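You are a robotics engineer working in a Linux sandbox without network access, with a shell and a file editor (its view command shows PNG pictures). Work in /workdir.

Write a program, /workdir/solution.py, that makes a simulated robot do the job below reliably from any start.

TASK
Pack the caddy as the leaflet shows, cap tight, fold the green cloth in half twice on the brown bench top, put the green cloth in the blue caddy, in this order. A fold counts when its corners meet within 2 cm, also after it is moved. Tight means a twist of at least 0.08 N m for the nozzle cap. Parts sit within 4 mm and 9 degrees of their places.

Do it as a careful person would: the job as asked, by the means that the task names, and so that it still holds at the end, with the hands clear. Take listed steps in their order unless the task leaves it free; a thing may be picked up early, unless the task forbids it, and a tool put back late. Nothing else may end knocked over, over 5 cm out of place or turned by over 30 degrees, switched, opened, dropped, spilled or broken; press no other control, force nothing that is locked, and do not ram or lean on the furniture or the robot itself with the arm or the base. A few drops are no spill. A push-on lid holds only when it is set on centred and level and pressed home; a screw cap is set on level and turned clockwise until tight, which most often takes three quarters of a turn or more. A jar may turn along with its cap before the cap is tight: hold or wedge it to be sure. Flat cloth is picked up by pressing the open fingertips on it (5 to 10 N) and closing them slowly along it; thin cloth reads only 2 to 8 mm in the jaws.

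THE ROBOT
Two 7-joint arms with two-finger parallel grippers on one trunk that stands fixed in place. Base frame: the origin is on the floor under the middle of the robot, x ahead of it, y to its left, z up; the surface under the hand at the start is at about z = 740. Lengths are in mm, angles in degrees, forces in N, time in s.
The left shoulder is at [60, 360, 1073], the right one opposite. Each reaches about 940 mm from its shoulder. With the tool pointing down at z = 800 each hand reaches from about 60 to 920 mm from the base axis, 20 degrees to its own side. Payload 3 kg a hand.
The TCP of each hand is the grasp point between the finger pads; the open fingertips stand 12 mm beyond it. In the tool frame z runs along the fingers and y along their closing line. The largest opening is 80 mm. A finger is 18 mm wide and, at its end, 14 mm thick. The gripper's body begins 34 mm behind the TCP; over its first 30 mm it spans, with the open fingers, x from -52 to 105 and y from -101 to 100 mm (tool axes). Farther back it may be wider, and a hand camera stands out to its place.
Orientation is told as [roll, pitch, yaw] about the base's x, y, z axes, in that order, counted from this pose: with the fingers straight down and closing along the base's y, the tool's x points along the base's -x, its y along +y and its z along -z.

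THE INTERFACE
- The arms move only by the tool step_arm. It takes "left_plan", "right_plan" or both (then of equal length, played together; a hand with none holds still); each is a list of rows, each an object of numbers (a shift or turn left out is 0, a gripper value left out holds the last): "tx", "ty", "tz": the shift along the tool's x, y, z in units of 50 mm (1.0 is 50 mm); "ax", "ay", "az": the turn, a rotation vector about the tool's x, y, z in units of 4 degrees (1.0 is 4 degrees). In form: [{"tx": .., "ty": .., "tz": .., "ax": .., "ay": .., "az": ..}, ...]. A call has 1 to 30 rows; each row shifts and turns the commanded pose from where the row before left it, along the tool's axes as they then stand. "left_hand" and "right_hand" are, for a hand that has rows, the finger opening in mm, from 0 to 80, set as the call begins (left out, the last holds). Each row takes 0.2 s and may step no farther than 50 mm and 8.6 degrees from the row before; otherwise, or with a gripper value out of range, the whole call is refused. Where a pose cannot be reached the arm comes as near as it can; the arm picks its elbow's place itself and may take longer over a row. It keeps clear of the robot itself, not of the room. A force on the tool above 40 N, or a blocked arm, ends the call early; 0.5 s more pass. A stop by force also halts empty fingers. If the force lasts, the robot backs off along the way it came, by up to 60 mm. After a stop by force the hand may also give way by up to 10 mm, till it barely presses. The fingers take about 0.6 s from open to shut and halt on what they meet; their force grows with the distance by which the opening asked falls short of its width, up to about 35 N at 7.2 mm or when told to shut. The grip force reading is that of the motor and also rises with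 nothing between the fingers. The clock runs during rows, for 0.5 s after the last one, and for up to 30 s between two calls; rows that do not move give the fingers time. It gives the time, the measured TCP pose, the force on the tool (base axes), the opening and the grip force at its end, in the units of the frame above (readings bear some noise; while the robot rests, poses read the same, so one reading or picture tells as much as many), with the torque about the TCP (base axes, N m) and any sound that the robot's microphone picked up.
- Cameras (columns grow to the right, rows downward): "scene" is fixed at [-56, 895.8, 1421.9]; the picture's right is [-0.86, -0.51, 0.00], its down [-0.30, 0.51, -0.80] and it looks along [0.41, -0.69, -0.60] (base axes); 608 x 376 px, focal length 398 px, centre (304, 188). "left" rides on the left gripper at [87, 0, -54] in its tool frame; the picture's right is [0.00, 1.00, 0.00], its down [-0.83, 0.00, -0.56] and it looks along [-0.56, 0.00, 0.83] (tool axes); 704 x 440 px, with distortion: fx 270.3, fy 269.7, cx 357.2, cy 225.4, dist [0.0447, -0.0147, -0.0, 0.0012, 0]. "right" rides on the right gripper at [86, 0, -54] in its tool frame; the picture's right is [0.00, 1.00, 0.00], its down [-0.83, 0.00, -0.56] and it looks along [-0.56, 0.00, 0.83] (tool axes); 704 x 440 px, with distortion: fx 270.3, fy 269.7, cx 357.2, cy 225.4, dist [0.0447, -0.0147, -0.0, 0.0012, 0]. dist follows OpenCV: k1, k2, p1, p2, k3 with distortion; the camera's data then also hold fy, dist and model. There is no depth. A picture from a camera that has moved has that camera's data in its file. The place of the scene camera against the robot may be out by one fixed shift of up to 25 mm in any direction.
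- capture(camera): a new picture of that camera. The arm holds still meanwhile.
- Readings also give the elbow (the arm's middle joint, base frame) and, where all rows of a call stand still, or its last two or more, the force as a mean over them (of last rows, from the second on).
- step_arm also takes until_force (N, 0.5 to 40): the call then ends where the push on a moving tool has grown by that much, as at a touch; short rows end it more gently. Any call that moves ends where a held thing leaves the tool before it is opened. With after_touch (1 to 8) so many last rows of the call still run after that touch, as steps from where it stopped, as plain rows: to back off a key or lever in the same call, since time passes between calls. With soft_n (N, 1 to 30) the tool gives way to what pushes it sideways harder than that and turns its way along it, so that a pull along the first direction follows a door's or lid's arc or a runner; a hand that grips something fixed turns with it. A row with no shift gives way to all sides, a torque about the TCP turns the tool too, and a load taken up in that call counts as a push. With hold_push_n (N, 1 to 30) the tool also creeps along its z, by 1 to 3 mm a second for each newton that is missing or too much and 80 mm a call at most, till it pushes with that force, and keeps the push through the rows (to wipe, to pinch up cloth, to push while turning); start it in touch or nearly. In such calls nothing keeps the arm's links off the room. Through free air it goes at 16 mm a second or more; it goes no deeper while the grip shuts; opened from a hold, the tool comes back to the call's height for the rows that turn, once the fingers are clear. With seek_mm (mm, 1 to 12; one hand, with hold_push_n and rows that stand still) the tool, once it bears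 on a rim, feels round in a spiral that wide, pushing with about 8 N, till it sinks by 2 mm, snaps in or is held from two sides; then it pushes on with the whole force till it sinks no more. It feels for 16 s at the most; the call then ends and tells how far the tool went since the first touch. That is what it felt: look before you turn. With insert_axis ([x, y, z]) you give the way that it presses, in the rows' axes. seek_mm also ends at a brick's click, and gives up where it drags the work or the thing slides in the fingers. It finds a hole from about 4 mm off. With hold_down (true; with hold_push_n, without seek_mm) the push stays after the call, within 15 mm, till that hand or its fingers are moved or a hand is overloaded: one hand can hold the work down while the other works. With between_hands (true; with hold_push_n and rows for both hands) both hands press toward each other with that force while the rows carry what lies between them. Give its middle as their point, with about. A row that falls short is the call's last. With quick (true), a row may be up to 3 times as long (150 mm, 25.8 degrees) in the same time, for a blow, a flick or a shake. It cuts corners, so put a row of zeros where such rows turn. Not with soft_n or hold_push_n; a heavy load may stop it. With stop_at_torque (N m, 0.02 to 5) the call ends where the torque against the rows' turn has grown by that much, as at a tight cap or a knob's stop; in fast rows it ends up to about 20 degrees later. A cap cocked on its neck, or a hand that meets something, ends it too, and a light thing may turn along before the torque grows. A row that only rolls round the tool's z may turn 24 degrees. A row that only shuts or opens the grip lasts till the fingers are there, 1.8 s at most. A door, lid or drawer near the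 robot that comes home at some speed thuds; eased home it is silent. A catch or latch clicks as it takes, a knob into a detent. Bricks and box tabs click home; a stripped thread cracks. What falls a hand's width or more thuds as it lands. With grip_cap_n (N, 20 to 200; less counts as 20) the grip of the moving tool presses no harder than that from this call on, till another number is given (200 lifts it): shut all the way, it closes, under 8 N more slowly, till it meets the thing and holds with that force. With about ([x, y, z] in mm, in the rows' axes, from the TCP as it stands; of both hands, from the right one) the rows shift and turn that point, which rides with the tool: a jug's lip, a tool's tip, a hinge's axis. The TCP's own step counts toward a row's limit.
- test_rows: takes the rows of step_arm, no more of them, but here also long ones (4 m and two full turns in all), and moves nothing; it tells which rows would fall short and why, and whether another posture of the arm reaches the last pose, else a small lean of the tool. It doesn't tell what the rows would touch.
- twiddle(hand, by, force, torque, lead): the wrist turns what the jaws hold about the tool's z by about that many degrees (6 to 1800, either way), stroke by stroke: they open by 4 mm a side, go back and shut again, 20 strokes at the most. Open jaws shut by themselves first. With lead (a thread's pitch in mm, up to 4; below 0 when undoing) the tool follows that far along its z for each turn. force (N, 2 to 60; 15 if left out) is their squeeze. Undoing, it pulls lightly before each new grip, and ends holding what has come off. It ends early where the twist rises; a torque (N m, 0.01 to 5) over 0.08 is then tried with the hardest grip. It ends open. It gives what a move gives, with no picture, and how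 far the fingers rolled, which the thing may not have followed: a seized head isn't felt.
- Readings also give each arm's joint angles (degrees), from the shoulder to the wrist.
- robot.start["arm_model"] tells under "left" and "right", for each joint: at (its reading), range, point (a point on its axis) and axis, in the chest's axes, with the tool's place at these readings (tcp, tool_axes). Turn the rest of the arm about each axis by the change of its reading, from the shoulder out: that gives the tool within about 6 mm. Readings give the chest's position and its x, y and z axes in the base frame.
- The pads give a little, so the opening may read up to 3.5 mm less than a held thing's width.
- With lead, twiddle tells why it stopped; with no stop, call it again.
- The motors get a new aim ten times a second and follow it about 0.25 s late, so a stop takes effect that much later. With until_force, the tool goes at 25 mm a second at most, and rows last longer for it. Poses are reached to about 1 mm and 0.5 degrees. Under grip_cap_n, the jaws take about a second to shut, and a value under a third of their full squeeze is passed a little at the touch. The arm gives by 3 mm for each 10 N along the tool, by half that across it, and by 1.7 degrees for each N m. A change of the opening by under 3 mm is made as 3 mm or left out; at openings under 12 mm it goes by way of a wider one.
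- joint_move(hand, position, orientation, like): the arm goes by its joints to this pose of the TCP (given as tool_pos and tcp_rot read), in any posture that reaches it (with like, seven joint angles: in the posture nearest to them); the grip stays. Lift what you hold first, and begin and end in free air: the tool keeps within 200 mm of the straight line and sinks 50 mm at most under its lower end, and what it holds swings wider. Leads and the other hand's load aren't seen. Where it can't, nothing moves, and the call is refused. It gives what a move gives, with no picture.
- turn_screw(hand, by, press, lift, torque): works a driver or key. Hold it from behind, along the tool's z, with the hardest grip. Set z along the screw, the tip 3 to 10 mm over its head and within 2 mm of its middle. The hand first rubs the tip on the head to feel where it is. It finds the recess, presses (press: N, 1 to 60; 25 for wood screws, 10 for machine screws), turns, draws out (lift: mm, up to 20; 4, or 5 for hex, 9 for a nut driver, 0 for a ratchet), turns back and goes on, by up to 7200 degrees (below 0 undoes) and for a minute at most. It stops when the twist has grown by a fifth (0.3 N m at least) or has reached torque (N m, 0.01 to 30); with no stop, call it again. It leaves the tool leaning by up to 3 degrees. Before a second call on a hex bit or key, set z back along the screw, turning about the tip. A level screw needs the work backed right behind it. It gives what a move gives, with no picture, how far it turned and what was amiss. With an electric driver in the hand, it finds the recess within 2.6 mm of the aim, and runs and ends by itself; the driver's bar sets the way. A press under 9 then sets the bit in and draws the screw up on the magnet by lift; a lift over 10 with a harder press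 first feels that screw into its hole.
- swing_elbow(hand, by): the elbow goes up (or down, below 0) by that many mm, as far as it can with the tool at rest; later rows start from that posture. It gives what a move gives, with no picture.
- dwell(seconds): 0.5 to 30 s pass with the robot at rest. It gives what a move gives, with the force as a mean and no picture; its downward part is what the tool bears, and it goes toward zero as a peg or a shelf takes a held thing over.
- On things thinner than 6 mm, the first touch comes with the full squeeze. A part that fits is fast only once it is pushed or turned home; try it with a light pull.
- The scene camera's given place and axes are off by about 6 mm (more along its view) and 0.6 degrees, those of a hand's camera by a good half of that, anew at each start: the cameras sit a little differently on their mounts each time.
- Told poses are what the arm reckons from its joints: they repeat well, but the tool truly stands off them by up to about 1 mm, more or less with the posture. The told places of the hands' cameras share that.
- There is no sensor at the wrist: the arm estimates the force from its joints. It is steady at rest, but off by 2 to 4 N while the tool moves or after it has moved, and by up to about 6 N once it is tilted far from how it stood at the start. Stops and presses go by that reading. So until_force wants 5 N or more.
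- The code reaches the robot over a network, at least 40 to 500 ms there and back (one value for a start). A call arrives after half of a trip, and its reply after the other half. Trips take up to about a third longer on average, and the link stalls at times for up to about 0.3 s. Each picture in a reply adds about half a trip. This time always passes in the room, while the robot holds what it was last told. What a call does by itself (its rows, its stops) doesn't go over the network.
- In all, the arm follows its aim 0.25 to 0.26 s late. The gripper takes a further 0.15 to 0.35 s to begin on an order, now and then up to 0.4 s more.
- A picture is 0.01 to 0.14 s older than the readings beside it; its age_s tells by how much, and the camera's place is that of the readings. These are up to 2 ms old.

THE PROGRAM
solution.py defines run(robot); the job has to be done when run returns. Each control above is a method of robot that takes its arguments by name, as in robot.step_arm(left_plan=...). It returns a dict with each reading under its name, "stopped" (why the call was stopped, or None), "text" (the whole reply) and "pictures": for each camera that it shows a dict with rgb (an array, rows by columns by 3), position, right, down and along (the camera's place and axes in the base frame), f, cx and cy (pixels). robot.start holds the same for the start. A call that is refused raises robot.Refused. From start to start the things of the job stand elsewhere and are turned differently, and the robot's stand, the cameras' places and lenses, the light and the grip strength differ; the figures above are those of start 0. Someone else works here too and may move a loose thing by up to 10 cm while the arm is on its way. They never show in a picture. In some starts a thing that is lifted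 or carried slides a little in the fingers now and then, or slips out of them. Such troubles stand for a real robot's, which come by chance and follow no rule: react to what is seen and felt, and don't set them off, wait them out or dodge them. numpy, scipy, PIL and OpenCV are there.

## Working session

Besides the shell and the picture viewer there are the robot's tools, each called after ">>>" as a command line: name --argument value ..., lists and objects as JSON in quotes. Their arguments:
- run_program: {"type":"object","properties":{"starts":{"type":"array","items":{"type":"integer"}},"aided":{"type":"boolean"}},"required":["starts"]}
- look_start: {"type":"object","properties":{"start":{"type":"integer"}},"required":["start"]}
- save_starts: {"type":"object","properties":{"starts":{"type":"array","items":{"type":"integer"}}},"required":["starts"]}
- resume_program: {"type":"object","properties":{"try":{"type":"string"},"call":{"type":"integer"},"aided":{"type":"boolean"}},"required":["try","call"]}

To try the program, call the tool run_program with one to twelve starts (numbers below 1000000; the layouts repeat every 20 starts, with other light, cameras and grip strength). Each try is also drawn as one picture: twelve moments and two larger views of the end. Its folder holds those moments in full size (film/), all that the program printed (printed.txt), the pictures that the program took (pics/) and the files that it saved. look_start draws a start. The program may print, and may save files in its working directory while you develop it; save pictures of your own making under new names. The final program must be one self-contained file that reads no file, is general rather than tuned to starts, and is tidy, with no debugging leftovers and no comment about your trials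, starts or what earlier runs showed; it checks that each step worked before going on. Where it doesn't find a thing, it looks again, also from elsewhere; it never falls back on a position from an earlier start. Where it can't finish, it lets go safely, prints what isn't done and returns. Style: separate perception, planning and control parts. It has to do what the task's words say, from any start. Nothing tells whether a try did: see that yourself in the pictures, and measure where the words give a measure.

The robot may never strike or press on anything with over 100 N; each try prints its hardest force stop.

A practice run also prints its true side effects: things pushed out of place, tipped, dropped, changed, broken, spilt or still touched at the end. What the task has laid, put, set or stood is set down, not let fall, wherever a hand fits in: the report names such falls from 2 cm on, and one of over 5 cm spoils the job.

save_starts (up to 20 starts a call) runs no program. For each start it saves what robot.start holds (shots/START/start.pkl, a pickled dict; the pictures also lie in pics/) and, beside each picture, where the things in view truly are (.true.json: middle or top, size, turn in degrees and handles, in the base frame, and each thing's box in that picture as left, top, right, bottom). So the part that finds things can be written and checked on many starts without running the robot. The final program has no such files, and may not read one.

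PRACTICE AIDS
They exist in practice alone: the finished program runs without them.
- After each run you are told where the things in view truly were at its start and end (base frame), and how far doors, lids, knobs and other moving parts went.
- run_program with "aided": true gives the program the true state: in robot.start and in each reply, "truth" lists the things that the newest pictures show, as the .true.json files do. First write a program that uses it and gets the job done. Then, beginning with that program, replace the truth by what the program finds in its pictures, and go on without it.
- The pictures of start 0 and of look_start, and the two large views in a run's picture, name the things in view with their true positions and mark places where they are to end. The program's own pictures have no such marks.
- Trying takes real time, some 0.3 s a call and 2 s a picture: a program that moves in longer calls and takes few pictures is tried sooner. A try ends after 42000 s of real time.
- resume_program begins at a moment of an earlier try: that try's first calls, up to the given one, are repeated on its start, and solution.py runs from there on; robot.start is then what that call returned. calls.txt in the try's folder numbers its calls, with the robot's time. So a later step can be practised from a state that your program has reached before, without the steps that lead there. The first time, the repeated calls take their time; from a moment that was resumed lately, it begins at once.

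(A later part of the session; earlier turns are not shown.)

```bash
cd /workdir; cat src/f_packing.py
```

```text
# ======================================================================================
# The job: packing
# ======================================================================================

HAND = "right"
TIGHT = 0.14
OVERVIEWS = ((500, -150), (400, -50), (620, -250), (550, 50), (450, -350))
SURVEY = (((-110, -170, 320), 0, (-50, -170, 20)), ((-20, 20, 320), -45, (60, -120, 20)),
          ((170, -170, 330), 90, (170, -170, 20)), ((20, -380, 300), 80, (50, -200, 20)))
SECOND_SURVEY = (((-80, 120, 340), 0, (0, 120, 0)), ((150, 60, 340), 45, (200, 100, 0)),
                 ((-60, -330, 320), 0, (30, -330, 0)), ((200, -330, 330), 90, (230, -280, 0)))
SPOTS = ((0, 0), (55, 0), (-55, 0), (0, 45), (0, -45))
CORNER_SPOTS = ((85, 70), (-85, 70), (0, 75), (85, 0), (-85, 0))
SOCKET_DEPTH = INSERT_TOP - FLOOR
PECKS = [(0, 0)] + sorted(itertools.product(np.arange(-4, 5) * 1.6, (0, 1.4, -1.4)), key=lambda p: np.hypot(p[0], 3 * p[1]))


class Packer:
    """Puts the parts into the caddy in the leaflet's order, and screws the cap tight."""

    def __init__(self, body, scene):
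        self.body, self.scene = body, scene
        self.held, self.tight, self.failed = None, False, []

    def undone(self):
        return [name for name in PARTS if not self.scene.seated(name) or (name == "cap" and not self.tight)]

    def overview(self):
        for x, y in OVERVIEWS:
            view = self.body.look_from(HAND, vec(x, y, 1230), 0, vec(x - 70, y, BENCH))
            caddy, quality = find_caddy(view)
            if quality > 0.6:
                return view, caddy
        raise Trouble("the caddy is not to be seen")

    def survey(self):
        """Looks at the caddy and the bench beside it from several sides, and finds what stands there."""
        body, scene = self.body, self.scene
        body.grip([HAND], 80, rest=0)
        view, caddy = self.overview()
        views = [view]
        for stations in (SURVEY, SECOND_SURVEY):
            views += [body.look_from(HAND, caddy.p + eye, yaw, caddy.p + target) for eye, yaw, target in stations]
            mount, seen, quality = calibrate(views, caddy, scene.bodies("caddy", "leaflet"))
            if quality < 0.45:
                raise Trouble("the caddy is not where it was")
            body.mounts[HAND], scene.poses["caddy"] = mount, seen
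            finder = Finder(scene, [view.mounted(body.mounts[HAND]) for view in views])
            finder.fixture("rack")
            missing = [name for name in ("leaflet", *PARTS)
                       if not (finder.part if name in PARTS else finder.fixture)(name)]
            if not missing:
                scene.clutter = finder.clutter()
                self.tight &= scene.seated("cap")
                return
        raise Trouble(f"the {missing[0]} is not to be seen")

    def planner(self, name, *without):
        body, obstacles = self.body, Obstacles(self.scene.clouds(name, *without), self.scene.poses["caddy"])
        return PartPlanner(body.arms[HAND], body.joints(HAND), body.aim[HAND], obstacles, PARTS[name], self.failed)

    def spots(self, offsets):
        return [self.scene.poses["caddy"] @ (COMPARTMENT + (x, y, 0)) for x, y in offsets]

    def sight(self, name, frame):
        """The part's frame as the hand's camera sees it now; it must be about where it was."""
        scene, part = self.scene, PARTS[name]
        scene.poses[name], view = frame, self.body.look(HAND)
        seen, quality = best_fit(scene.refit(name, view, reaches=reaches) for reaches in ((4, 3, 2), (10, 6, 3, 2)))
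        if quality < 0.5:
            others = [scene.refit(name, view, shift, (8, 5, 3, 2)) for shift in grid((-10, 11), (-10, 11), 5)]
            seen, quality = best_fit([(seen, quality)] + [(pose, merit - 0.1) for pose, merit in others])
        if quality < 0.35 or norm(seen @ part.middle - frame @ part.middle) > 12:
            raise Trouble(f"the {name} is not where it was")
        scene.poses[name] = seen
        return seen

    def take(self, name, transfers):
        """Picks the part up by the best transfer that the arm enters, and gives that transfer."""
        body = self.body
        if not transfers:
            raise Trouble(f"the hand finds no way to take the {name}")
        transfer = transfers[body.enter_any(HAND, [transfer.route for transfer in transfers])]
        grasp, pick = transfer.grasp, transfer.pick
        body.go(HAND, *way_in(pick.tool)[:2], opening=pick.opening, length=30)
        frame = self.sight(name, pick.frame)
        self.failed.append(pick.tool)
        touched = body.go(HAND, (frame @ grasp.pose).back(35), length=6, until_force=12)
        if not touched:
            frame = self.sight(name, frame)
            tool = body.exactly(HAND, frame @ grasp.pose)
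            touched = body.go(HAND, tool.back(28), tool, length=6, until_force=12)
        if touched:
            raise Trouble(f"the hand met something on its way to the {name}")
        body.grip([HAND], 0, rest=3)
        if not grasp.width - 6 < body.opening(HAND) < grasp.width + 3:
            body.grip([HAND], pick.opening)
            raise Trouble(f"the fingers did not close on the {name}")
        del self.scene.poses[name]
        self.held = name, pick._replace(frame=frame), grasp
        body.go(HAND, tool + UP * 30, length=8)
        body.go(HAND, aloft(tool, load_of(PARTS[name], grasp)), length=25)
        self.failed.pop()
        return transfer

    def watch_grasp(self, earlier):
        """Sees how the held part sits in the fingers; gives the picture and the grasp."""
        view, (name, origin, grasp) = self.body.look(HAND), self.held
        if self.body.opening(HAND) < grasp.width / 2:
            raise Slipped(f"the {name} has left the fingers")
        grasp = refine_grasp(view, PARTS[name], grasp, earlier)
        self.held = name, origin, grasp
        return view.among([(PARTS[name].shape, view.tool @ grasp.pose.inverse())]), grasp

    def bring(self, place):
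        """Carries the held part over a place; gives a picture from there and the grasp."""
        start, (name, _, grasp) = self.body.aim[HAND], self.held
        self.body.go(HAND, aloft(place.tool, load_of(PARTS[name], grasp)) + UP * 10, length=35)
        return self.watch_grasp(start)

    def follow_caddy(self, view):
        """Sights the caddy, if enough of it is in the picture; it must be about where it was."""
        if match_edges(view.among(self.scene.bodies("caddy")), CADDY, self.scene.poses["caddy"], 2).weights.sum() > 120:
            seen, quality = self.scene.refit("caddy", view)
            if quality < 0.45:
                raise Trouble("the caddy is not where it was")
            self.scene.shift_caddy(seen)

    def let_go(self, name, frame, opening):
        """Leaves the part in this frame and takes the hand away; gives a picture taken on the way."""
        body = self.body
        body.grip([HAND], opening)
        self.held, self.scene.poses[name], tool = None, frame, body.aim[HAND]
        if name == "cap" and self.cap_on_neck():
            # The ribbed cap can cling to a pad; rocking the open hand sheds it.
            body.go(HAND, tool @ Pose(R=turn(Y, 28 if tool.R[2, 0] < 0.25 else -28)), tool, angle=5)
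        out = way_out(tool)
        body.go(HAND, out[0], length=12)
        view = body.look(HAND)
        body.withdraw(HAND, *out[1:])
        return view

    def set_down(self, place, in_caddy=False):
        view, grasp = self.bring(place)
        if in_caddy:
            self.follow_caddy(view)
        tool = place.frame @ grasp.pose
        self.body.go(HAND, tool + UP * 30, length=25)
        self.body.go(HAND, tool + UP * 5, length=4, until_force=6)
        self.body.go(HAND, tool + UP * -1, length=1.5, until_force=6)
        self.let_go(self.held[0], place.frame, place.opening)

    def set_aside(self, name, transfers):
        self.set_down(self.take(name, transfers).place, in_caddy=True)

    def aim_at(self, name, place, height):
        """Holds the part at this height over its seat, and gives its frame and the tool's pose at the seat."""
        twin = self.scene.seat(name).inverse() @ place.frame
        view, grasp = self.bring(place)
        self.follow_caddy(view)
        self.body.go(HAND, self.scene.seat(name) @ twin @ grasp.pose + UP * height, length=25)
        view, grasp = self.watch_grasp(view.tool)
        self.follow_caddy(view)
        return self.scene.seat(name) @ twin, self.scene.seat(name) @ twin @ grasp.pose

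    def push_in(self, tool, depth):
        """Lowers the held part into a hole of this depth; where it meets the rim, it feels for the hole."""
        body = self.body
        body.go(HAND, body.exactly(HAND, tool + UP * (depth + 5)), length=8)
        centre, closing = body.exactly(HAND, tool), tool.R[:, 1]
        for k, (across, along) in enumerate(PECKS):
            aim = centre + np.cross(closing, UP) * across + closing * along
            if k:
                body.go(HAND, body.aim[HAND].at_height(aim.p[2] + depth + 4), aim + UP * (depth + 4), length=6)
            touched = body.go(HAND, aim + UP * (depth + 3), aim + UP * (depth - 8), length=1.5, until_force=6)
            if touched and k == 0:
                body.call("step_arm", [HAND], **{HAND + "_plan": [{}] * 3}, hold_push_n=8, seek_mm=4,
                          insert_axis=(tool.R.T @ -UP).tolist())
                aim = body.aim[HAND].at_height(aim.p[2])
            if body.pose(HAND).p[2] - tool.p[2] < depth - 6:
                if body.pose(HAND).p[2] - tool.p[2] > 1.5:
                    body.go(HAND, aim + UP * 0.3, length=2.5, until_force=8)
                if body.pose(HAND).p[2] - tool.p[2] < depth - 10:
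                    return
        raise Trouble(f"the {self.held[0]} does not go in")

    def insert(self, name, transfers):
        place = self.take(name, transfers).place
        frame, tool = self.aim_at(name, place, SOCKET_DEPTH + 26)
        self.push_in(tool, SOCKET_DEPTH)
        self.check_seat(name, self.let_go(name, frame, place.opening))

    def check_seat(self, name, view):
        if self.scene.refit(name, view, spread=(1, 1, 0.7, 1, 1, 2))[1] < 0.4:
            raise Trouble(f"the {name} does not show in its seat")

    def cap_on_neck(self):
        return norm(self.scene.poses["cap"].p - self.scene.seat("cap").p) < CAP_LOOSE + 4

    def set_on(self, name, transfers):
        """Sets the cap on the bottle's neck."""
        body, place, neck = self.body, self.take(name, transfers).place, BOTTLE.height - CAP_SEAT
        frame, tool = self.aim_at(name, place, neck + 15)
        body.go(HAND, body.exactly(HAND, tool + UP * (neck + 4)), length=6)
        if not body.go(HAND, body.exactly(HAND, tool + UP * -2), length=1.2, until_force=5):
            raise Trouble("the cap did not meet the bottle")
        self.check_seat(name, self.let_go(name, frame + UP * CAP_LOOSE, place.opening))

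    def tighten(self):
        """Takes the cap from above, and turns it till it is tight and down on the neck."""
        body, scene = self.body, self.scene
        tool = Pose(scene.poses["cap"].p + UP * 15, tool_axes(0))
        body.reach(HAND, hub(tool))
        body.go(HAND, tool.back(STAND_OFF), opening=44, length=30)
        cap = self.sight("cap", scene.poses["cap"])
        tool = body.exactly(HAND, tool + flat(cap.p - tool.p))
        if body.go(HAND, tool.back(35), tool, length=6, until_force=12):
            raise Trouble("the hand met something on its way to the cap")
        body.call("twiddle", [HAND], hand=HAND, by=1040, force=15, torque=TIGHT, lead=3)
        self.tight = "rose to the torque" in body.reading["text"]
        self.check_seat("cap", self.let_go("cap", scene.seat("cap"), 46))

    def boxed_in(self, name, *without):
        planner, rest = self.planner(name, *without), self.scene.poses[name]
        return not planner.picks(rest) and not planner.makeshift_picks(rest)

    def bottle_would_bar_cap(self):
        scene, bottle = self.scene, self.scene.poses["bottle"]
        scene.poses["bottle"] = scene.seat("bottle")
        barred = self.boxed_in("cap")
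        scene.poses["bottle"] = bottle
        return barred

    def make_room(self, name):
        """Sets aside a loose part that stands in the way of the hand."""
        scene, loose = self.scene, [other for other in self.undone() if other != name]
        blockers = [other for other in loose if not self.boxed_in(name, other)]
        for pair in itertools.combinations(loose, 2):
            blockers = blockers or (() if self.boxed_in(name, *pair) else pair)
        for other in blockers:
            transfers = self.planner(other).aside(scene.poses[other], self.spots(CORNER_SPOTS), scene.seat(other))
            if transfers:
                return self.set_aside(other, transfers)
        raise Trouble(f"the hand finds no way to take the {name}")

    def step(self, name):
        """Does the next thing that is needed to get the part into its seat."""
        if name == "cap" and self.cap_on_neck():
            return self.tighten()
        early = name == "bottle" and self.bottle_would_bar_cap()
        name = "cap" if early else name
        if self.boxed_in(name):
            return self.make_room(name)
        planner, rest, goal = self.planner(name), self.scene.poses[name], self.scene.seat(name)
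        transfers = [] if early else planner.direct(rest, goal)
        if not transfers or transfers[0].cost > 30:
            others = planner.aside(rest, self.spots(SPOTS), goal)
            if others and (not transfers or others[0].cost + 15 < transfers[0].cost):
                return self.set_aside(name, others)
        (self.set_on if name == "cap" else self.insert)(name, transfers)

    def recover(self, trouble):
        """Puts back what is still held, and takes the hand into free air."""
        body = self.body
        if self.held and not isinstance(trouble, Slipped) and body.opening(HAND) > 2:
            with contextlib.suppress(Trouble):
                name, origin, grasp = self.held
                body.withdraw(HAND, aloft(body.aim[HAND], load_of(PARTS[name], grasp)))
                if self.scene.freedom(name, origin.frame) is SLOTTED:
                    tool = origin.frame @ self.bring(origin)[1].pose
                    body.go(HAND, tool + UP * 50, length=25)
                    self.push_in(tool, RACK_TOP - RACK_FLOOR)
                    self.let_go(name, origin.frame, origin.opening)
                else:
                    self.set_down(origin)
        if self.held:
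            self.held = None
            body.grip([HAND], min(body.opening(HAND) + 12, 80))
        if aloft(body.aim[HAND]).p[2] > body.aim[HAND].p[2]:
            body.withdraw(HAND, *way_out(body.aim[HAND]))

    def run(self):
        """True once a survey shows every part in its seat."""
        self.body.park("left")
        for _ in range(8):
            try:
                self.survey()
                if not self.undone():
                    return True
                for _ in range(14):
                    if self.undone():
                        self.step(self.undone()[0])
            except Trouble as trouble:
                print("Packing:", trouble)
                with contextlib.suppress(Trouble):
                    self.recover(trouble)
        return False
```

```bash
cd /workdir; cat src/d_two_hands.py
```

```text
SIDE = {"right": -1, "left": 1}
INSETS = (22, 14, 29)
CLAMP_LEAN = 70
FOLD_LEANS = {"right": (45, 57), "left": (45, 34, 25, 15)}
STOW_LEANS = {"right": (30, 24, 18), "left": (35, 45, 50)}
FOLD_TIP = 28
FOLD_OPENING, STOW_OPENING = 22, 30  # wide enough for the springy creases to slip out
STOW_TIPS = (28, 22, 16)
ARMS_APART = 135.0
GENTLE_REACH = 385.0  # nearer to its shoulder than this, an arm cannot press gently

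Duet = namedtuple("Duet", "cost routes label")
Figure = namedtuple("Figure", "label options")
Shove = namedtuple("Shove", "cost hand route after")
Option = namedtuple("Option", "cost way")


def neighbours(bench):
    """Points round the room that things on the next bench may take up."""
    x, y, z = np.mgrid[70:600:14, 33:300:14, 0:150:14].reshape(3, -1)
    top = np.where(x < 260, 70, 140)
    shell = (z == top) | ((z < top) & ((y == 33) | (x == 70))) | ((z > 70) & (x == 266))
    return np.c_[x + bench.near, y + bench.left, z + BENCH][shell]


def hem_up(hand, lean):
    """Tool axes for holding an edge that runs along y from its end, with the wrist leaning outward."""
    return tool_axes(90 * SIDE[hand], -lean)


def lift_and_lay(pinch, end, swing):
    """From a pinch on the sheet's middle line: up till both halves hang, turned by the swing, and down toward +y."""
    half, R = SHEET[1] / 2 + 2, turn(UP, swing) @ pinch.R
    laying = ((-half - 20, half + 22, 0), (20 - half, half - 8, 0), (10 - half / 2, half / 2 + 8, 4), (-27, 47, 8),
              (0, 25, 8), (0, 55, 8), (5, 135, 0))
    return ([aloft(pinch), pinch + UP * 80, pinch, pinch.at_height(BENCH + half + 25)]
            + [Pose(end + (0, y, BENCH + z), turn(X, -lean) @ R) for y, z, lean in laying])


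def slant_at(hand, bench):
    """How far the wrist may stand toward the robot at the near edge: the nearer the edge, the less."""
    return 9 if hand == "left" else np.interp(bench.near, (245, 295, 345), (4, 7.5, 9))


def to_overhang(hand, bench, y):
    """Sideways onto cloth that hangs over the near edge, one finger above it and one below.

    A hand that cannot slant enough to come near the edge rolls instead, and scoops the hem up.
    """
    side, slant = SIDE[hand], slant_at(hand, bench)
    roll = 1.6 * max(7.5 - slant, 0)
    tool = Pose((bench.near - 36 + 2 * slant + 0.95 * roll, y, BENCH + 9),
                turn(UP, side * slant) @ turn(X, -side * CLAMP_LEAN) @ tool_axes(0) @ turn(UP, roll))
    above = tool + (0, side * 66, 95)
    return [aloft(above), above, tool + Y * side * 62, tool]


def peel(hand, clamp, lean, steps):
    """From the clamp, steps (ahead, up, share of the turn that brings the hem up, share of a yaw that eases it).

    As the hands come upright they draw a little together, for a stretched hem snaps aside when let go.
    """
    ease, inward = 30 * (hand == "right"), -SIDE[hand] * (3.5 + (CLAMP_LEAN - lean) / 8)
    return [Pose(clamp.p + (x, inward * share, z), turn(UP, ease * yaw) @ blend(clamp.R, hem_up(hand, lean), share))
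            for x, z, share, yaw in steps]


def tipped(tool, onward, angle):
    """The tool turned so that the upright hem in it leans onward."""
    return Pose(tool.p, turn(np.cross(UP, onward), angle) @ tool.R)


def wipe_off(tool, onward):
    """With the fingers a little open: leaves the hem to fall forward, and goes up."""
    return [tool + (onward * ahead + UP * up) for ahead, up in ((40, 4), (40, 50), (0, 135))]


def fold_over(hand, clamp, lean, pull):
    """The strip's near end in an arc to its far end; at first the whole strip is drawn nearer by the pull."""
    steps = ((0, 82, 0, 0), (35, 88, 0.3, 0.7), (95, 110, 1, 1), (175, 160, 1, 0.8), (250, 83, 1, 0.3), (335, 41, 1, 0))
    *way, landing = (pose + X * -pull for pose in peel(hand, clamp, lean, steps))
    landing = tipped(landing, X, FOLD_TIP)
    return [*way, landing, *wipe_off(landing, X)]


def carry_over(hand, clamp, lean, tip, place):
    """The packet lifted till it hangs, and drawn in over the far wall of a place whose y = 0 stands for that of the base.

    The wall keeps it taut, so that the crease does not roll; the less the hem is bent at last, the less the layers slide.
    """
    way = peel(hand, clamp, 45, ((0, 82, 0, 0), (35, 90, 0.3, 0.7), (100, 130, 1, 1), (160, 245, 1, 0.8)))
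    y, onward = peel(hand, clamp, lean, [(0, 0, 1, 0)])[0].p[1], place.R @ -X
    steps = ((140, 250, 45), (152, 174, 45), (80, 125, 45), (15, 90, 35), (-55, 58, tip))
    way += [tipped(place @ Pose((x, y, z), hem_up(hand, lean)), onward, angle) for x, z, angle in steps]
    return way + wipe_off(way[-1], onward)


def shove_way(press, swing, goal, inside):
    """Fingers pressed on the cloth turn it by the swing, if need be farther inside the bench, and draw it to a goal."""
    stop = Pose(goal + X * np.clip(press.p[0] - goal[0], 0, inside)).at_height(press.p[2]).p
    overshoot = np.clip(swing / 30, -3, 3)
    way = [Pose(press.p + (stop - press.p) * share, turn(UP, (swing + overshoot) * share) @ press.R)
           for share in np.arange(1, 7) / 6]
    end = Pose(goal, turn(UP, swing) @ press.R).at_height(press.p[2])
    return [aloft(press), press + UP * 80, press + UP * 8, *way, end, aloft(end)]


class ClothPlanner:
    """Finds ways for one arm, or for both together, to work on the cloth."""

    def __init__(self, arms, states, scene, bench):
        self.arms, self.states, self.bench, self.caddy = arms, states, bench, scene.poses["caddy"]
        self.obstacles = Obstacles(scene.clouds() + [neighbours(bench)], self.caddy)

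    def routes(self, hand, options, opening):
        """For each option, the routes in which the hand and the arm keep off the obstacles."""
        found = self.arms[hand].routes([option.way for option in options], *self.states[hand])
        for option, routes in zip(options, found):
            poses = (pose for a, b in zip(option.way[1:], option.way[2:]) for pose in a.steps_to(b, 60, 30)) if routes else ()
            cost = option.cost + crowding(self.obstacles.least_gap(hand_shape(opening), poses))
            yield [route._replace(cost=route.cost + cost) for route in routes
                   if cost < np.inf and self.obstacles.arm_gap(route.bones) > 0]

    def duets(self, figures, opening):
        """The best pairs of routes, each from the options of one figure, in which the arms keep apart."""
        routes = {hand: self.routes(hand, [option for figure in figures for option in figure.options[hand]], opening)
                  for hand in HANDS}
        pairs, shape = [], hand_shape(opening)
        for figure in figures:
            rights, lefts = (by_cost(route for _ in figure.options[hand] for route in next(routes[hand]))[:24]
                             for hand in HANDS)
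            for right, left in itertools.product(rights, lefts):
                gap = norm(right.bones[:, :, None] - left.bones[:, None], axis=3).min()
                if gap > ARMS_APART:
                    cost = right.cost + left.cost + max(190 - gap, 0) / 2
                    pairs.append(Duet(cost, {"right": right, "left": left}, figure.label))

        @functools.lru_cache(None)
        def hands_apart(*ways):
            return min(shape.distance(a.inverse() @ b @ shape.points).min() for a, b in zip(*ways))

        duets = (duet._replace(cost=duet.cost + crowding(hands_apart(*(tuple(r.way) for r in duet.routes.values())) - 4))
                 for duet in by_cost(pairs))
        return by_cost(itertools.islice((duet for duet in duets if duet.cost < np.inf), 120))

    def first_fold(self, cloth):
        """Both hands pinch the sheet's long middle line; it ends along x, to the left of the free edges."""
        along, figures = unit(cloth.middle_of(1) - cloth.middle_of(-1)), []
        pinches = {hand: cloth.middle_of(SIDE[hand]) - along * SIDE[hand] * 20 + UP * (BENCH + 25) for hand in HANDS}
        span, swing = norm(pinches["left"] - pinches["right"]), -heading(along)
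        x = max(self.bench.near + 210, 480)
        for dx, dy in ((20 * (x < 500), 0), (0, 0), (20, 35)):
            crease = vec(x + dx, self.caddy.p[1] + 355 + dy, 0)
            figures.append(Figure(None, {hand: [
                Option(abs(tilt) / 8, lift_and_lay(Pose(pinches[hand], tool_axes(yaw - swing, tilt)),
                                                   crease + X * SIDE[hand] * span / 2, swing))
                for yaw in (0, 180) for tilt in (0, -15, 15, -28, 28)] for hand in HANDS}))
        return self.duets(figures, 50)

    def second_fold(self, ends, roughly=False):
        """For each pair of y at which the strip's near corners may lie."""
        figures = []
        for pair, pull in itertools.product(ends, (0, 35, 70)[:1 + 2 * (self.bench.near > 320)]):
            figures.append(Figure(pair, {hand: [
                Option(cost + abs(lean - 45) / 5 + pull / 40, way + fold_over(hand, way[-1], lean, pull))
                for cost, way in self.clamps(hand, y, roughly) for lean in FOLD_LEANS[hand]]
                for hand, y in zip(HANDS, pair)}))
        return self.duets(figures, FOLD_OPENING)

    def stowing(self, ends, roughly=False):
        """For each pair of y at which the packet's near corners may lie."""
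        figures = []
        for pair, shift in itertools.product(ends, (10, 5, 0, 15)[:1 if roughly else 4]):
            place = self.caddy @ Pose(COMPARTMENT + Y * (shift - np.mean(pair)))
            figures.append(Figure(pair, {hand: [
                Option(cost + k + shift / 6 + (STOW_TIPS[0] - tip) / 1.5, way + carry_over(hand, way[-1], lean, tip, place))
                for cost, way in self.clamps(hand, y, roughly) for k, lean in enumerate(STOW_LEANS[hand])
                for tip in STOW_TIPS]
                for hand, y in zip(HANDS, pair)}))
        return self.duets(figures, STOW_OPENING)

    def clamps(self, hand, y, roughly):
        """Ways onto the overhang from its end at this y. Rough planning leaves the other insets to spare."""
        return [Option(abs(inset - INSETS[0]) / 1.2, to_overhang(hand, self.bench, y - SIDE[hand] * inset))
                for inset in INSETS[:1 if roughly else None]]

    def edge_places(self):
        """Pairs of y between which the folded cloth could hang over the near edge."""
        return [(left - PACKET[1] - 6, left) for left in np.arange(self.caddy.p[1] + 390, self.bench.left - 40, 10)]

    def shoves(self, cloth, swing, goal, presses):
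        """Routes, best first, in which one hand turns the cloth by the swing and takes its centre to the goal.

        presses: where the fingers may press, as (cost, pose) from the cloth's centre with x ahead.
        Where no arm can do it all at once, the routes do a part of it.
        """
        frame, inside = Pose(cloth.centre, turn(UP, heading(cloth.ahead))), 55 * (abs(swing) > 30)
        swings, found = [swing] + [swing - 360 * np.sign(swing)] * int(abs(swing) > 150), []
        beside = vec(max(frame.p[0], goal[0] + inside), goal[1], 0)
        parts = [(1, goal, 0), (1, beside, 20), (0.5, (frame.p + goal + X * inside) / 2, 35), (1, frame.p, 25),
                 (1, beside - Y * 70, 30), (0.5, frame.p, 45)]
        for share, end, penalty in [part for part in parts if inside or part[1] is goal or norm(part[1] - frame.p) > 40]:
            for (hand, arm), angle in itertools.product(self.arms.items(), np.multiply(swings, share)):
                after, options = Pose(end, turn(UP, angle) @ frame.R), []
                for (cost, spot), flip, tilt in itertools.product(presses, (0, 180), (0, -18, 18, -27, 27)):
                    press = frame @ spot @ Pose(UP * (BENCH + 16 + abs(tilt) / 9), tool_axes(flip, tilt))
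                    way = shove_way(press, angle, after @ spot.p, inside)
                    places = np.array([pose.p for pose in way])
                    if (norm(flat(places - arm.shoulder), axis=1).min() > GENTLE_REACH
                            and places[:, 0].min() > self.bench.near + 45):
                        options.append(Option(cost + penalty + abs(tilt) / 3, way))
                found += [Shove(route.cost, hand, route, after)
                          for routes in self.routes(hand, options, 78) for route in routes]
            if any(shove.cost < 28 for shove in found):
                break
        return by_cost(found)
```

```bash
cd /workdir; cat src/g_folding.py; cat dev/log.py dev/xc.py dev/x24.py dev/x22.py dev/x20.py
```

```text
# ======================================================================================
# The job: the cloth
# ======================================================================================

CALIBRATION = (((-60, 200, 330), -60, (0, 30, 0)), ((100, 130, 330), -90, (30, 30, 0)))
KNOWN_POSE = (0.3, 0.3, 0.3, 0.02, 0.02, 0.05)
LANDING = {"right": vec(37, 6, 0), "left": vec(27, 6, 0)}  # a released hem falls forward and to the left by so much
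HEM_REACH = 30  # so far beyond the edge reaches a drooping hem once the fingers have lifted it
WEAKEST_CLAMP = {"right": 0.55, "left": 1.05}  # what four layers read more than two, at the least

Stage = namedtuple("Stage", "end lengths overhang plan presses nudges")
FOLDING = Stage(-1, (403, 407), 28, ClothPlanner.second_fold, [(abs(x + 30) / 8, Pose(X * x)) for x in (-30, -70, 10)],
                [(abs(x + 100) / 4, Pose(X * x)) for x in (-100, -70, -30)])
PACKET_PRESSES = [(abs(x) / 3 + abs(y) / 6, Pose((x, y, 0), turn(UP, 90))) for x in (0, -20) for y in (0, 30, -30)]
STOWING = Stage(1, (208, 201), 33, ClothPlanner.stowing, PACKET_PRESSES, PACKET_PRESSES)


class Folder:
    """Folds the cloth in half twice on the bench, and lays it in the caddy.

    The first fold is made by the middle line. Folded cloth cannot be pinched from above: it is slid
    a little over the bench's edge, and both hands clamp it there.
    """

    def __init__(self, body, scene):
        self.body, self.scene, self.bench = body, scene, None
        self.centre, self.ahead, self.folds, self.carried = None, X, 0, False
        self.edge_places, self.shunned, self.shoves, self.farther, self.two_layers = {}, [], 0, 0, 2.6

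    def planner(self):
        states = {hand: (self.body.joints(hand), self.body.aim[hand]) for hand in HANDS}
        return ClothPlanner(self.body.arms, states, self.scene, self.bench)

    def prepare(self):
        """Finds how the left camera sits, and the bench's edges."""
        body, scene, caddy = self.body, self.scene, self.scene.poses["caddy"]
        body.park("right")
        body.grip(["left"], 80, rest=0)
        views = [body.look_from("left", caddy.p + eye, yaw, caddy.p + target) for eye, yaw, target in CALIBRATION]
        mount, seen, quality = calibrate(views, caddy, scene.bodies("caddy", "leaflet"), KNOWN_POSE)
        if quality < 0.45:
            self.find_caddy()
            raise Trouble("the caddy is not where it was")
        body.mounts["left"] = mount
        spot = caddy.p + (-20, 440, 0)
        self.bench = TopView([body.look_from("left", spot + UP * 450, -90, spot)], BENCH).bench(seen)
        self.centre = flat(caddy.p) + (70, 390, 0)

    def find_caddy(self):
        """Looks whether the caddy still stands where it did, and follows it if not."""
        body, scene = self.body, self.scene
        spot = scene.poses["caddy"] @ COMPARTMENT
        view = body.look_from("right", spot + (-60, 0, 380), 0, spot)
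        body.park("right")
        seen, quality = scene.refit("caddy", view)
        if quality < 0.5:
            seen, quality = find_caddy(view)
        if quality < 0.5:
            raise Trouble("the caddy is not to be seen")
        scene.shift_caddy(seen)

    def find_cloth(self):
        """Looks from above, and from elsewhere till the whole cloth is in the picture."""
        hand, other = HANDS if self.carried else reversed(HANDS)
        self.body.park(other)
        height, spot = (470, 400, 330)[self.folds], self.centre + UP * BENCH - X * 60 * (self.folds > 0)
        for yaw, rise in ((0 if self.carried else -90, 0), (-90, 60), (0, 60), (-45, 100)):
            view = self.body.look_from(hand, spot - direction(yaw) * 35 + UP * min(height + rise, 520), yaw, spot)
            top = TopView([view], BENCH + 2 + self.folds)
            with contextlib.suppress(Trouble):
                outline, cut = top.cloth_outline(self.bench)
                cloth = Cloth(top, outline, self.ahead, self.bench)
                spot = cloth.centre + UP * BENCH
                if cut.sum() < 12:
                    self.centre, self.ahead = cloth.centre, cloth.ahead
                    return cloth
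        raise Trouble("the cloth is not to be seen as a whole")

    def confirm(self, cloth, hand, place, slack=4):
        """Just before the hand meets the cloth at a place: it must lie as it did. Folded, it stands up more."""
        top = TopView([self.body.look(hand)], BENCH + 2 + self.folds)
        if not top.agrees(cloth.top, place, slack * (1 + self.folds), self.bench):
            raise Trouble("the cloth is not where it was")

    def begin(self, duets, what):
        """Takes both hands to the start of the best duet that the arms enter, and gives its ways."""
        for k, duet in enumerate(duets[:6]):
            try:
                for hand in reversed(HANDS):
                    self.body.enter(hand, duet.routes[hand] if k == 0 else duet.routes[hand]._replace(by_rows=False))
                return {hand: route.way for hand, route in duet.routes.items()}
            except Trouble:
                self.body.park("right")
        raise Trouble(f"the arms find no way to {what}")

    def play(self, ways, first, last=None, **options):
        self.body.move({hand: way[first:last] for hand, way in ways.items()}, **options)

    def touch_down(self, hand):
        if not self.body.go(hand, self.body.aim[hand].at_height(BENCH + 6), length=1.5, until_force=5):
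            raise Trouble("the fingers did not meet the bench")

    def empty_hands(self):
        return [hand for hand in HANDS if self.body.opening(hand) < 1]

    def check_hold(self):
        if self.empty_hands():
            raise Slipped("the cloth is not in both hands")

    def shove(self, cloth, swing, goal, presses):
        """Presses the open fingers on the cloth and slides it."""
        body, shoves = self.body, self.planner().shoves(cloth, swing, goal, presses)
        self.shoves += 1
        if not shoves:
            raise Trouble("the arms find no way to slide the cloth")
        hand = shoves[0].hand
        shoves = [shove for shove in shoves if shove.hand == hand]
        body.park("left" if hand == "right" else "right")
        shove = shoves[body.enter_any(hand, [shove.route for shove in shoves])]
        way = shove.route.way
        body.go(hand, way[1], opening=78, length=35)
        self.confirm(cloth, hand, way[2].p)
        body.go(hand, way[2], length=25)
        self.touch_down(hand)
        press = body.aim[hand]
        self.centre, self.ahead = shove.after.p, shove.after.R[:, 0]
        body.go(hand, press, press, *(pose.at_height(press.p[2]) for pose in way[3:-1]), length=14, hold_push_n=6)
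        body.withdraw(hand, aloft(body.aim[hand]))

    def fold_sheet(self, cloth):
        body, duets = self.body, self.planner().first_fold(cloth)
        if (not duets or duets[0].cost > 70) and self.shoves < 2:
            goal = vec(max(self.bench.near + 235, 480), self.scene.poses["caddy"].p[1] + 355, 0)
            toward = turn(UP, heading(goal - cloth.centre) - heading(cloth.ahead))
            return self.shove(cloth, 0, goal, [(abs(x - 60) / 8, Pose(R=toward) @ Pose(X * x)) for x in (60, 0, 110)])
        ways = self.begin(duets, "fold the cloth")
        self.play(ways, 1, 2, opening=50, length=35)
        self.confirm(cloth, "left", ways["left"][2].p)
        body.settle(HANDS)
        self.play(ways, 2, 3, length=25)
        hands = HANDS
        for _ in range(3):
            for hand in hands:
                self.touch_down(hand)
            body.grip(hands, 0, rest=3, hold_push_n=8)
            hands = self.empty_hands()
            if not hands:
                break
            body.move({hand: [body.aim[hand] + UP * 12] for hand in hands})
            body.grip(hands, 60, rest=1)
        else:
            raise Trouble("the fingers did not pinch the cloth")
        self.play(ways, 3, 5, length=30, rest=2)
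        self.check_hold()
        self.play(ways, 5, 9, length=20)
        body.grip(HANDS, 60, rest=1)
        self.play(ways, 9)
        self.ahead, self.centre = X, flat(sum(way[8].p for way in ways.values()) / 2) - Y * STRIP[1] / 2

    def untried(self, ends, distance):
        return all(abs(np.mean(ends) - y) > distance for y in self.shunned)

    def clamp_overhang(self, cloth, stage):
        """Clamps an end of the cloth with both hands and gives their ways; or, if it isn't ready, slides it there."""
        planner, end = self.planner(), stage.end
        if cloth.overhang > 12:
            cloth.unroll(end, stage.lengths)
        right, left = (cloth.corners[end, -end * SIDE[hand]] for hand in HANDS)
        x = self.bench.near - stage.overhang - self.farther
        misses, slack = x - vec(right[0], left[0]), 1 + np.clip(self.shoves - 1, 0, 3) / 4
        if abs(misses.mean()) < 4 * slack and np.abs(misses).max() < 7 * slack:
            duets = stage.plan(planner, [(right[1], left[1])]) if self.untried((right[1], left[1]), 8) else []
            if duets and (duets[0].cost < self.edge_places.get(end, duets[0]).cost + 15 or self.shoves > 2):
                return self.clamp(cloth, duets)
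        if end not in self.edge_places:
            duets = stage.plan(planner, [ends for ends in planner.edge_places() if self.untried(ends, 18)], roughly=True)
            if not duets:
                raise Trouble("the arms find no place to take the cloth at the edge")
            self.edge_places[end] = duets[0]
        swing = wrap(heading(X * -end) - heading(cloth.ahead))
        goal = vec(x, np.mean(self.edge_places[end].label), 0) + turn(UP, swing) @ (cloth.centre - cloth.middle_of(end))
        self.shove(cloth, swing, goal, stage.presses if norm(goal - cloth.centre) > 40 else stage.nudges)

    def clamp(self, cloth, duets):
        body, ways = self.body, self.begin(duets, "take the cloth at the edge")
        self.play(ways, 1, 2, opening=80, length=30)
        self.confirm(cloth, "right", ways["right"][3].p + X * 100, slack=11)
        try:
            body.settle(HANDS)
            self.play(ways, 2, 3, length=16)
            self.play(ways, 3, 4, length=20)
            body.grip(HANDS, 0, rest=3)
            self.check_layers()
        except Trouble as trouble:
            if not isinstance(trouble, Slipped):
                self.shunned.append(np.mean(duets[0].label))
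                self.edge_places.clear()
            body.grip(HANDS, 80)
            body.move({hand: [way[2].at_height(body.aim[hand].p[2]), way[1]] for hand, way in ways.items()}, length=20)
            self.shoves = 1
            raise
        return ways

    def check_layers(self):
        thin = [hand for hand in HANDS if self.body.opening(hand) < self.two_layers + WEAKEST_CLAMP[hand]]
        if self.empty_hands() or (thin and self.folds == 2 and self.farther < 10):
            self.farther = min(self.farther + 6, 12)
            raise Slipped("the fingers did not close on all layers of the cloth's end")

    def far_corners(self):
        """The strip's far corners, seen from the hands that hold its other end above it."""
        body = self.body
        fingers = [(finger_shape(round(body.opening(hand))), body.pose(hand)) for hand in HANDS]
        views = [body.look(hand).among([other]) for hand, other in zip(HANDS, reversed(fingers))]
        outline, cut = TopView(views, BENCH + 3).cloth_outline(self.bench)
        outline = outline[~cut & (outline[:, 0] > max(pose.p[0] for _, pose in fingers) + 15)]
        if len(outline) < 100:
            raise Trouble("the cloth's far end is not to be seen")
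        return {hand: corner(outline, X, Y * SIDE[hand]) for hand in HANDS}

    def fold_strip(self, cloth):
        body, ways = self.body, self.clamp_overhang(cloth, FOLDING)
        if not ways:
            return
        self.two_layers = np.clip(np.mean([body.opening(hand) for hand in HANDS]), 2.3, 2.7)
        hems = {hand: way[3].p[0] - self.bench.near + HEM_REACH for hand, way in ways.items()}
        inset, span = np.diff([cloth.corners[-1, -1][1]] + [ways[hand][9].p[1] for hand in HANDS])
        self.play(ways, 4, 9, length=22)
        self.check_hold()
        landing, onward = {hand: way[9] for hand, way in ways.items()}, X
        with contextlib.suppress(Trouble):
            far = self.far_corners()
            if norm(flat(far["right"] - landing["right"].p)) < 120:
                onward = direction(np.clip(heading(far["left"] - far["right"]) - 90, -8, 8))
                frame = Pose(far["right"], turn(UP, heading(onward)))
                landing = {hand: (frame @ Pose(vec(-hems[hand], inset + span * (hand == "left"), 0) - LANDING[hand], pose.R))
                           .at_height(pose.p[2]) for hand, pose in landing.items()}
        body.move({hand: [tipped(pose + (UP * 16 - onward * 12), onward, -8), pose] for hand, pose in landing.items()},
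                  length=15, rest=1)
        body.grip(HANDS, FOLD_OPENING, rest=1)
        body.move({hand: wipe_off(body.aim[hand], onward) for hand in HANDS}, length=15)
        self.ahead, self.centre = onward, flat(sum(pose.p for pose in landing.values()) / 2) - onward * 50

    def stow(self, cloth):
        if not self.shoves:
            self.find_caddy()
        body, ways = self.body, self.clamp_overhang(cloth, STOWING)
        if not ways:
            return
        self.play(ways, 4, 9, length=24, rest=2)
        self.check_hold()
        self.play(ways, 9, 13, length=20, rest=1)
        body.grip(HANDS, STOW_OPENING, rest=1)
        self.centre, self.carried = flat(self.scene.poses["caddy"] @ COMPARTMENT), True
        self.play(ways, 13, length=15)

    def stowed(self):
        cloth = self.find_cloth()
        places = self.scene.poses["caddy"].inverse() @ list(cloth.corners.values()) - COMPARTMENT
        return cloth.measures(PACKET) and (np.abs(places[:, :2]) < (140, 127)).all()

    def step(self):
        """Looks how the cloth lies, and does the next thing that is needed."""
        if not self.bench:
            self.prepare()
        cloth = self.find_cloth()
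        folds = [k for k, size in enumerate((SHEET, STRIP, PACKET)) if cloth.measures(size)]
        if not folds:
            raise Trouble("the cloth does not lie flat")
        if folds[0] != self.folds:
            self.folds, self.shunned, self.shoves, self.farther = folds[0], [], 0, 0
        (self.fold_sheet, self.fold_strip, self.stow)[self.folds](cloth)

    def recover(self):
        """Lets go of the cloth just above the bench, and takes the hands into free air."""
        body = self.body
        holding = [hand for hand in HANDS if 1 < body.opening(hand) < 8 and body.aim[hand].p[2] > BENCH + 70]
        with contextlib.suppress(Trouble):
            if holding:
                body.move({hand: [body.aim[hand].at_height(BENCH + 70)] for hand in holding}, length=5, until_force=8)
        body.grip(HANDS, 60)
        for hand in HANDS:
            body.withdraw(hand, aloft(body.aim[hand]))

    def run(self):
        """True once the cloth shows folded twice in the caddy."""
        troubles = 0
        for _ in range(25):
            try:
                if self.carried:
                    return self.stowed()
                self.step()
            except Trouble as trouble:
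                print("Cloth:", trouble)
                troubles += 1
                with contextlib.suppress(Trouble):
                    self.recover()
                if troubles > 6:
                    break
        return False


# ---------------- dev: logging
import os,re,time,pickle,builtins,traceback,sys
np.set_printoptions(precision=1,suppress=True,linewidth=220)
_log=open('log.txt','a',buffering=1); T0=time.time()
def log(*a): builtins.print(*a,file=_log)
def start_no():
    m=re.search(r'start(\d+)',os.getcwd()); return int(m.group(1)) if m else -1
def where(): return '>'.join(f.name for f in traceback.extract_stack() if f.filename==__file__ and f.name not in ('where','run','wrapped','call','move','go','__call__','<lambda>','traced','_run'))
def ps(T): return '%s/%s'%(np.round(T.p,1),np.round([heading(T.R[:,0]) if T.R[2,2]>.7 else heading(T.R[:,2]),np.degrees(np.arccos(np.clip(T.R[2,2],-1,1)))],1)) if T is not None else 'None'
class Spy:
    def __init__(s,r): s.r=r; s.start=dict(r.start); s.start.setdefault('arm_model',pickle.load(open('/workdir/shots/0/start.pkl','rb'))['arm_model']); s.Refused=r.Refused; s.n=0; s.k=0; s.last=r.start; s.truth=r.start.get('truth'); globals()['SPY']=s
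    def __getattr__(s,name):
        def wrapped(**kw):
            try: r=getattr(s.r,name)(**kw)
            except s.r.Refused as e: log('   REFUSED',name,e); raise
            s.n+=1; s.truth=r.get('truth',s.truth)
            if name=='capture':
                cam=kw['camera']; pic=dict(r['pictures'][cam]); pic['rgb']=cv2.imencode('.png',pic['rgb'])[1]
                pickle.dump(dict(pic=pic,cam=cam,where=where(),truth=s.truth,name=globals().get('NOW'),reading={k:v for k,v in s.last.items() if k not in('pictures','truth')},mount=[(m.p,m.R) for m in [BODY.mounts.get(cam,Pose())]][0],scene={k:(v.p,v.R) for k,v in SCENE.poses.items()}),open('v%03d.pkl'%s.k,'wb'))
                log('   #%d pic v%03d'%(s.n,s.k),where()); s.k+=1; return r
            s.last=r; hs=[h for h in HANDS if h+'_plan' in kw or kw.get('hand')==h]
            ex=[l for l in r['text'].split('\n') if l and not re.match(r'(left_|right_|time|chest|left joints|right joints|stops so far|stopped: None)',l)]
            log('   #%d %s t%.0f(%d)'%(s.n,name[:5],r['time'],time.time()-T0),where().split('>')[-1],{k:v for k,v in kw.items() if k in('until_force','hold_push_n','seek_mm')} or '',*['%s %s %s F%s w%s q%s'%(h[0],r[h+'_tool_pos'],r[h+'_tcp_rot'],r[h+'_ft_force'],r[h+'_grip_width'],np.round(r[h+'_joint angles']).astype(int).tolist()) for h in hs],ex or '')
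            return r
        return wrapped
def trace(owner,name,show=None,before=None):
    f=owner[name] if isinstance(owner,dict) else getattr(owner,name)
    def traced(*a,**k):
        if before: before(*a,**k)
        t=time.process_time()
        try: r=f(*a,**k)
        except Exception as e: log('!!',name,type(e).__name__,e); raise
        if show: log(name,show(r,*a,**k),'[%.1fs]'%(time.process_time()-t))
        return r
    if isinstance(owner,dict): owner[name]=traced
    else: setattr(owner,name,traced)
TN={'bottle':'square bottle','cap':'nozzle cap','brush':'round brush','pencil':'flat pencil','first pad':'clamp pad','second pad':'clamp pad','caddy':'blue caddy','leaflet':'leaflet'}
def tru(name,pose):
    if not SPY.truth or name not in TN or pose is None: return ''
    c=pose@(PARTS[name].middle if name in PARTS else UP*21); ts=[t for t in SPY.truth if t['name']==TN[name] and 'centre' in t]
    if not ts: return 'unseen'
    t=min(ts,key=lambda t:norm(c-t['centre'])); return 'err %s true %s yaw %s tilt %s'%(c-t['centre'],t['centre'],t['yaw'],t['tilt'])
dd=lambda T:'(%d,%d)'%(wrap(heading(T.R[:,1])-90),round(np.degrees(np.arctan2(-T.R[2,0],-T.R[2,2]))))
def show_plan(r,*a,**k): return 'NONE' if not r else 'n%d c%.0f w%.0f/%d %s %s rows %s'%(len(r),r[0].cost,r[0].grasp.width,r[0].pick.opening,dd(r[0].pick.tool),dd(r[0].place.tool),r[0].route.by_rows)
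G=globals()
trace(PartPlanner,'direct',show_plan); trace(PartPlanner,'aside',show_plan)
trace(Scene,'refit',lambda r,s,n,*a,**k:'%s %s q%.2f %s'%(n,ps(r[0]),r[1],tru(n,r[0])))
trace(G,'refine_grasp',lambda r,v,p,g,e:'d %s %s'%((r.pose.inverse()@g.pose).p,tru(NOW,v.tool@r.pose.inverse())))
trace(G,'calibrate',lambda r,*a:'%s %s %s q%.2f'%(r[0].p,np.round(rotation_vector(r[0].R),2).tolist(),ps(r[1]),r[2]))
trace(Packer,'take',None,lambda s,n,t:(G.update(NOW=n),log('== TAKE',n)))
trace(Finder,'enter',lambda r,s,n,p,q,least=0:'%s %s q%.2f %s'%(n,ps(p),q,tru(n,p) if n in PARTS else ''))
trace(Packer,'recover',None,lambda s,t:log('== RECOVER',t))
trace(Body,'__init__',None,lambda s,r:G.update(BODY=s)); trace(Scene,'__init__',None,lambda s:G.update(SCENE=s))
_run=run
def run(robot):
    try: _run(Spy(robot))
    except Exception: log(traceback.format_exc()); builtins.print('CRASH',traceback.format_exc()[-200:])
def restore(run,k,body,scene):
    d=pickle.load(open('/workdir/runs/%s/v%03d.pkl'%(run,k),'rb')); body.mounts[d['cam']]=Pose(*d['mount']); scene.poses.update({n:Pose(*v) for n,v in d['scene'].items()})
def truths(*names): log('TRUTH',[(t['name'],t.get('centre'),t.get('yaw'),t.get('tilt')) for t in SPY.truth or [] if any(n in t['name'] for n in names)])

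# ---------------- dev: cloth only
def own():
    t=[t for t in SPY.truth or [] if t['name']=='green cloth']
    return np.array(t[0]['own_corners']) if t else None
def spr(c): return round(norm(c[:,None]-c[None],axis=2).max(),1)
def show_cloth(c,F):
    o=own(); 
    if o is None: return 'size %s'%c.size
    e=[(p-o[norm(flat(o)-p,axis=1).argmin()])[:2].round().astype(int).tolist() for p in c.corners.values() if norm(flat(o)-p,axis=1).min()<30]
    s='size %s full %.2f centre %s head %.1f err %s own %s'%(c.size,c.fullness,c.centre[:2],heading(c.ahead),e,o.round().astype(int).tolist())
    if c.measures(STRIP): s+=' FOLD1 %s'%[(o[i]-o[j])[:2].round().astype(int).tolist() for i in range(4) for j in range(4) if norm(o[i]-o[j])<100 and o[i,2]>o[j,2]]
    if c.measures(PACKET): i=np.argsort(o[:,2]); s+=' SPREAD %s %s'%(spr(o),(o[i]-o[i[0]])[1:].round().astype(int).tolist())
    return s
def sd(d,k): return 'NONE' if not d else 'c%.0f n%d %s '%(d[0].cost,len(d),np.round(d[0].label) if d[0].label else '')+' '.join('%s%.0f%s%s'%(h[0],r.cost,dd(r.way[k]),r.way[k].p.round().astype(int)) for h,r in d[0].routes.items())
trace(Folder,'find_cloth',show_cloth)
trace(Folder,'prepare',lambda r,F:'%s err %s'%(F.bench,np.array(F.bench)-F.scene.poses['caddy'].p[:2]-(-175,645)))
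trace(Folder,'far_corners',lambda r,F:'%s own %s'%(r,own().round().astype(int).tolist()))
trace(Folder,'clamp',lambda r,F,c,d:'w %s own %s'%([F.body.opening(h) for h in HANDS],own().round().astype(int).tolist()))
trace(ClothPlanner,'first_fold',lambda r,*a,**k:sd(r,2)); trace(ClothPlanner,'second_fold',lambda r,*a,**k:sd(r,9)); trace(ClothPlanner,'stowing',lambda r,*a,**k:sd(r,12))
trace(ClothPlanner,'shoves',lambda s,*a:'NONE' if not s else 'c%.0f %s %s->%s to %s %.0f'%(s[0].cost,s[0].hand,dd(s[0].route.way[1]),dd(s[0].route.way[-1]),s[0].after.p.round(),heading(s[0].after.R[:,0])))
trace(Folder,'recover',None,lambda s:log('== RECOVER'))
def _run(robot):
    body,scene=Body(robot),Scene(); P,F=Packer(body,scene),Folder(body,scene)
    ok=P.run(); print('PACKED',ok,P.undone()); log('== PACKED',ok); truths('bottle','cap','brush','pencil','pad','caddy')
    rec=F.recover
    def stop():
        rec(); G['NT']=G.get('NT',0)+1
        if NT>=4: raise SystemExit
    F.recover=stop
    try: print('RESULT',F.run(),spr(own()))
    except SystemExit: print('gave up')
# corner traces
def st(tag):
    o=own()
    if o is None or spr(o)>110: return
    if 'IDX' not in G: G['IDX']=np.argsort(o[:,2])
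    i=IDX; log('ST',tag,'L1',o[i[0]].round().astype(int).tolist(),(o[i[1:]]-o[i[0]]).round().astype(int).tolist(),spr(o))
_move=Body.move
def move(s,*a,**k):
    try: return _move(s,*a,**k)
    finally:
        w=where().split('>')
        if not {'reach','enter','park'}&set(w): st('>'.join(w[-2:]))
Body.move=move
def _run(robot):
    body,scene=Body(robot),Scene(); P=Packer(body,scene); body.park('left'); view,caddy=P.overview()
    views=[view]+[body.look_from(HAND,caddy.p+e,y,caddy.p+t) for e,y,t in SURVEY[:2]]
    body.mounts[HAND],scene.poses['caddy'],q=calibrate(views,caddy)
    for k in PARTS: scene.poses[k]=scene.seat(k)
    F=Folder(body,scene)
    rec=F.recover
    def stop():
        rec(); G['NT']=G.get('NT',0)+1
        if NT>=3: raise SystemExit
    F.recover=stop
    try: print('RESULT',F.run(),spr(own()))
    except SystemExit: print('gave up')
```

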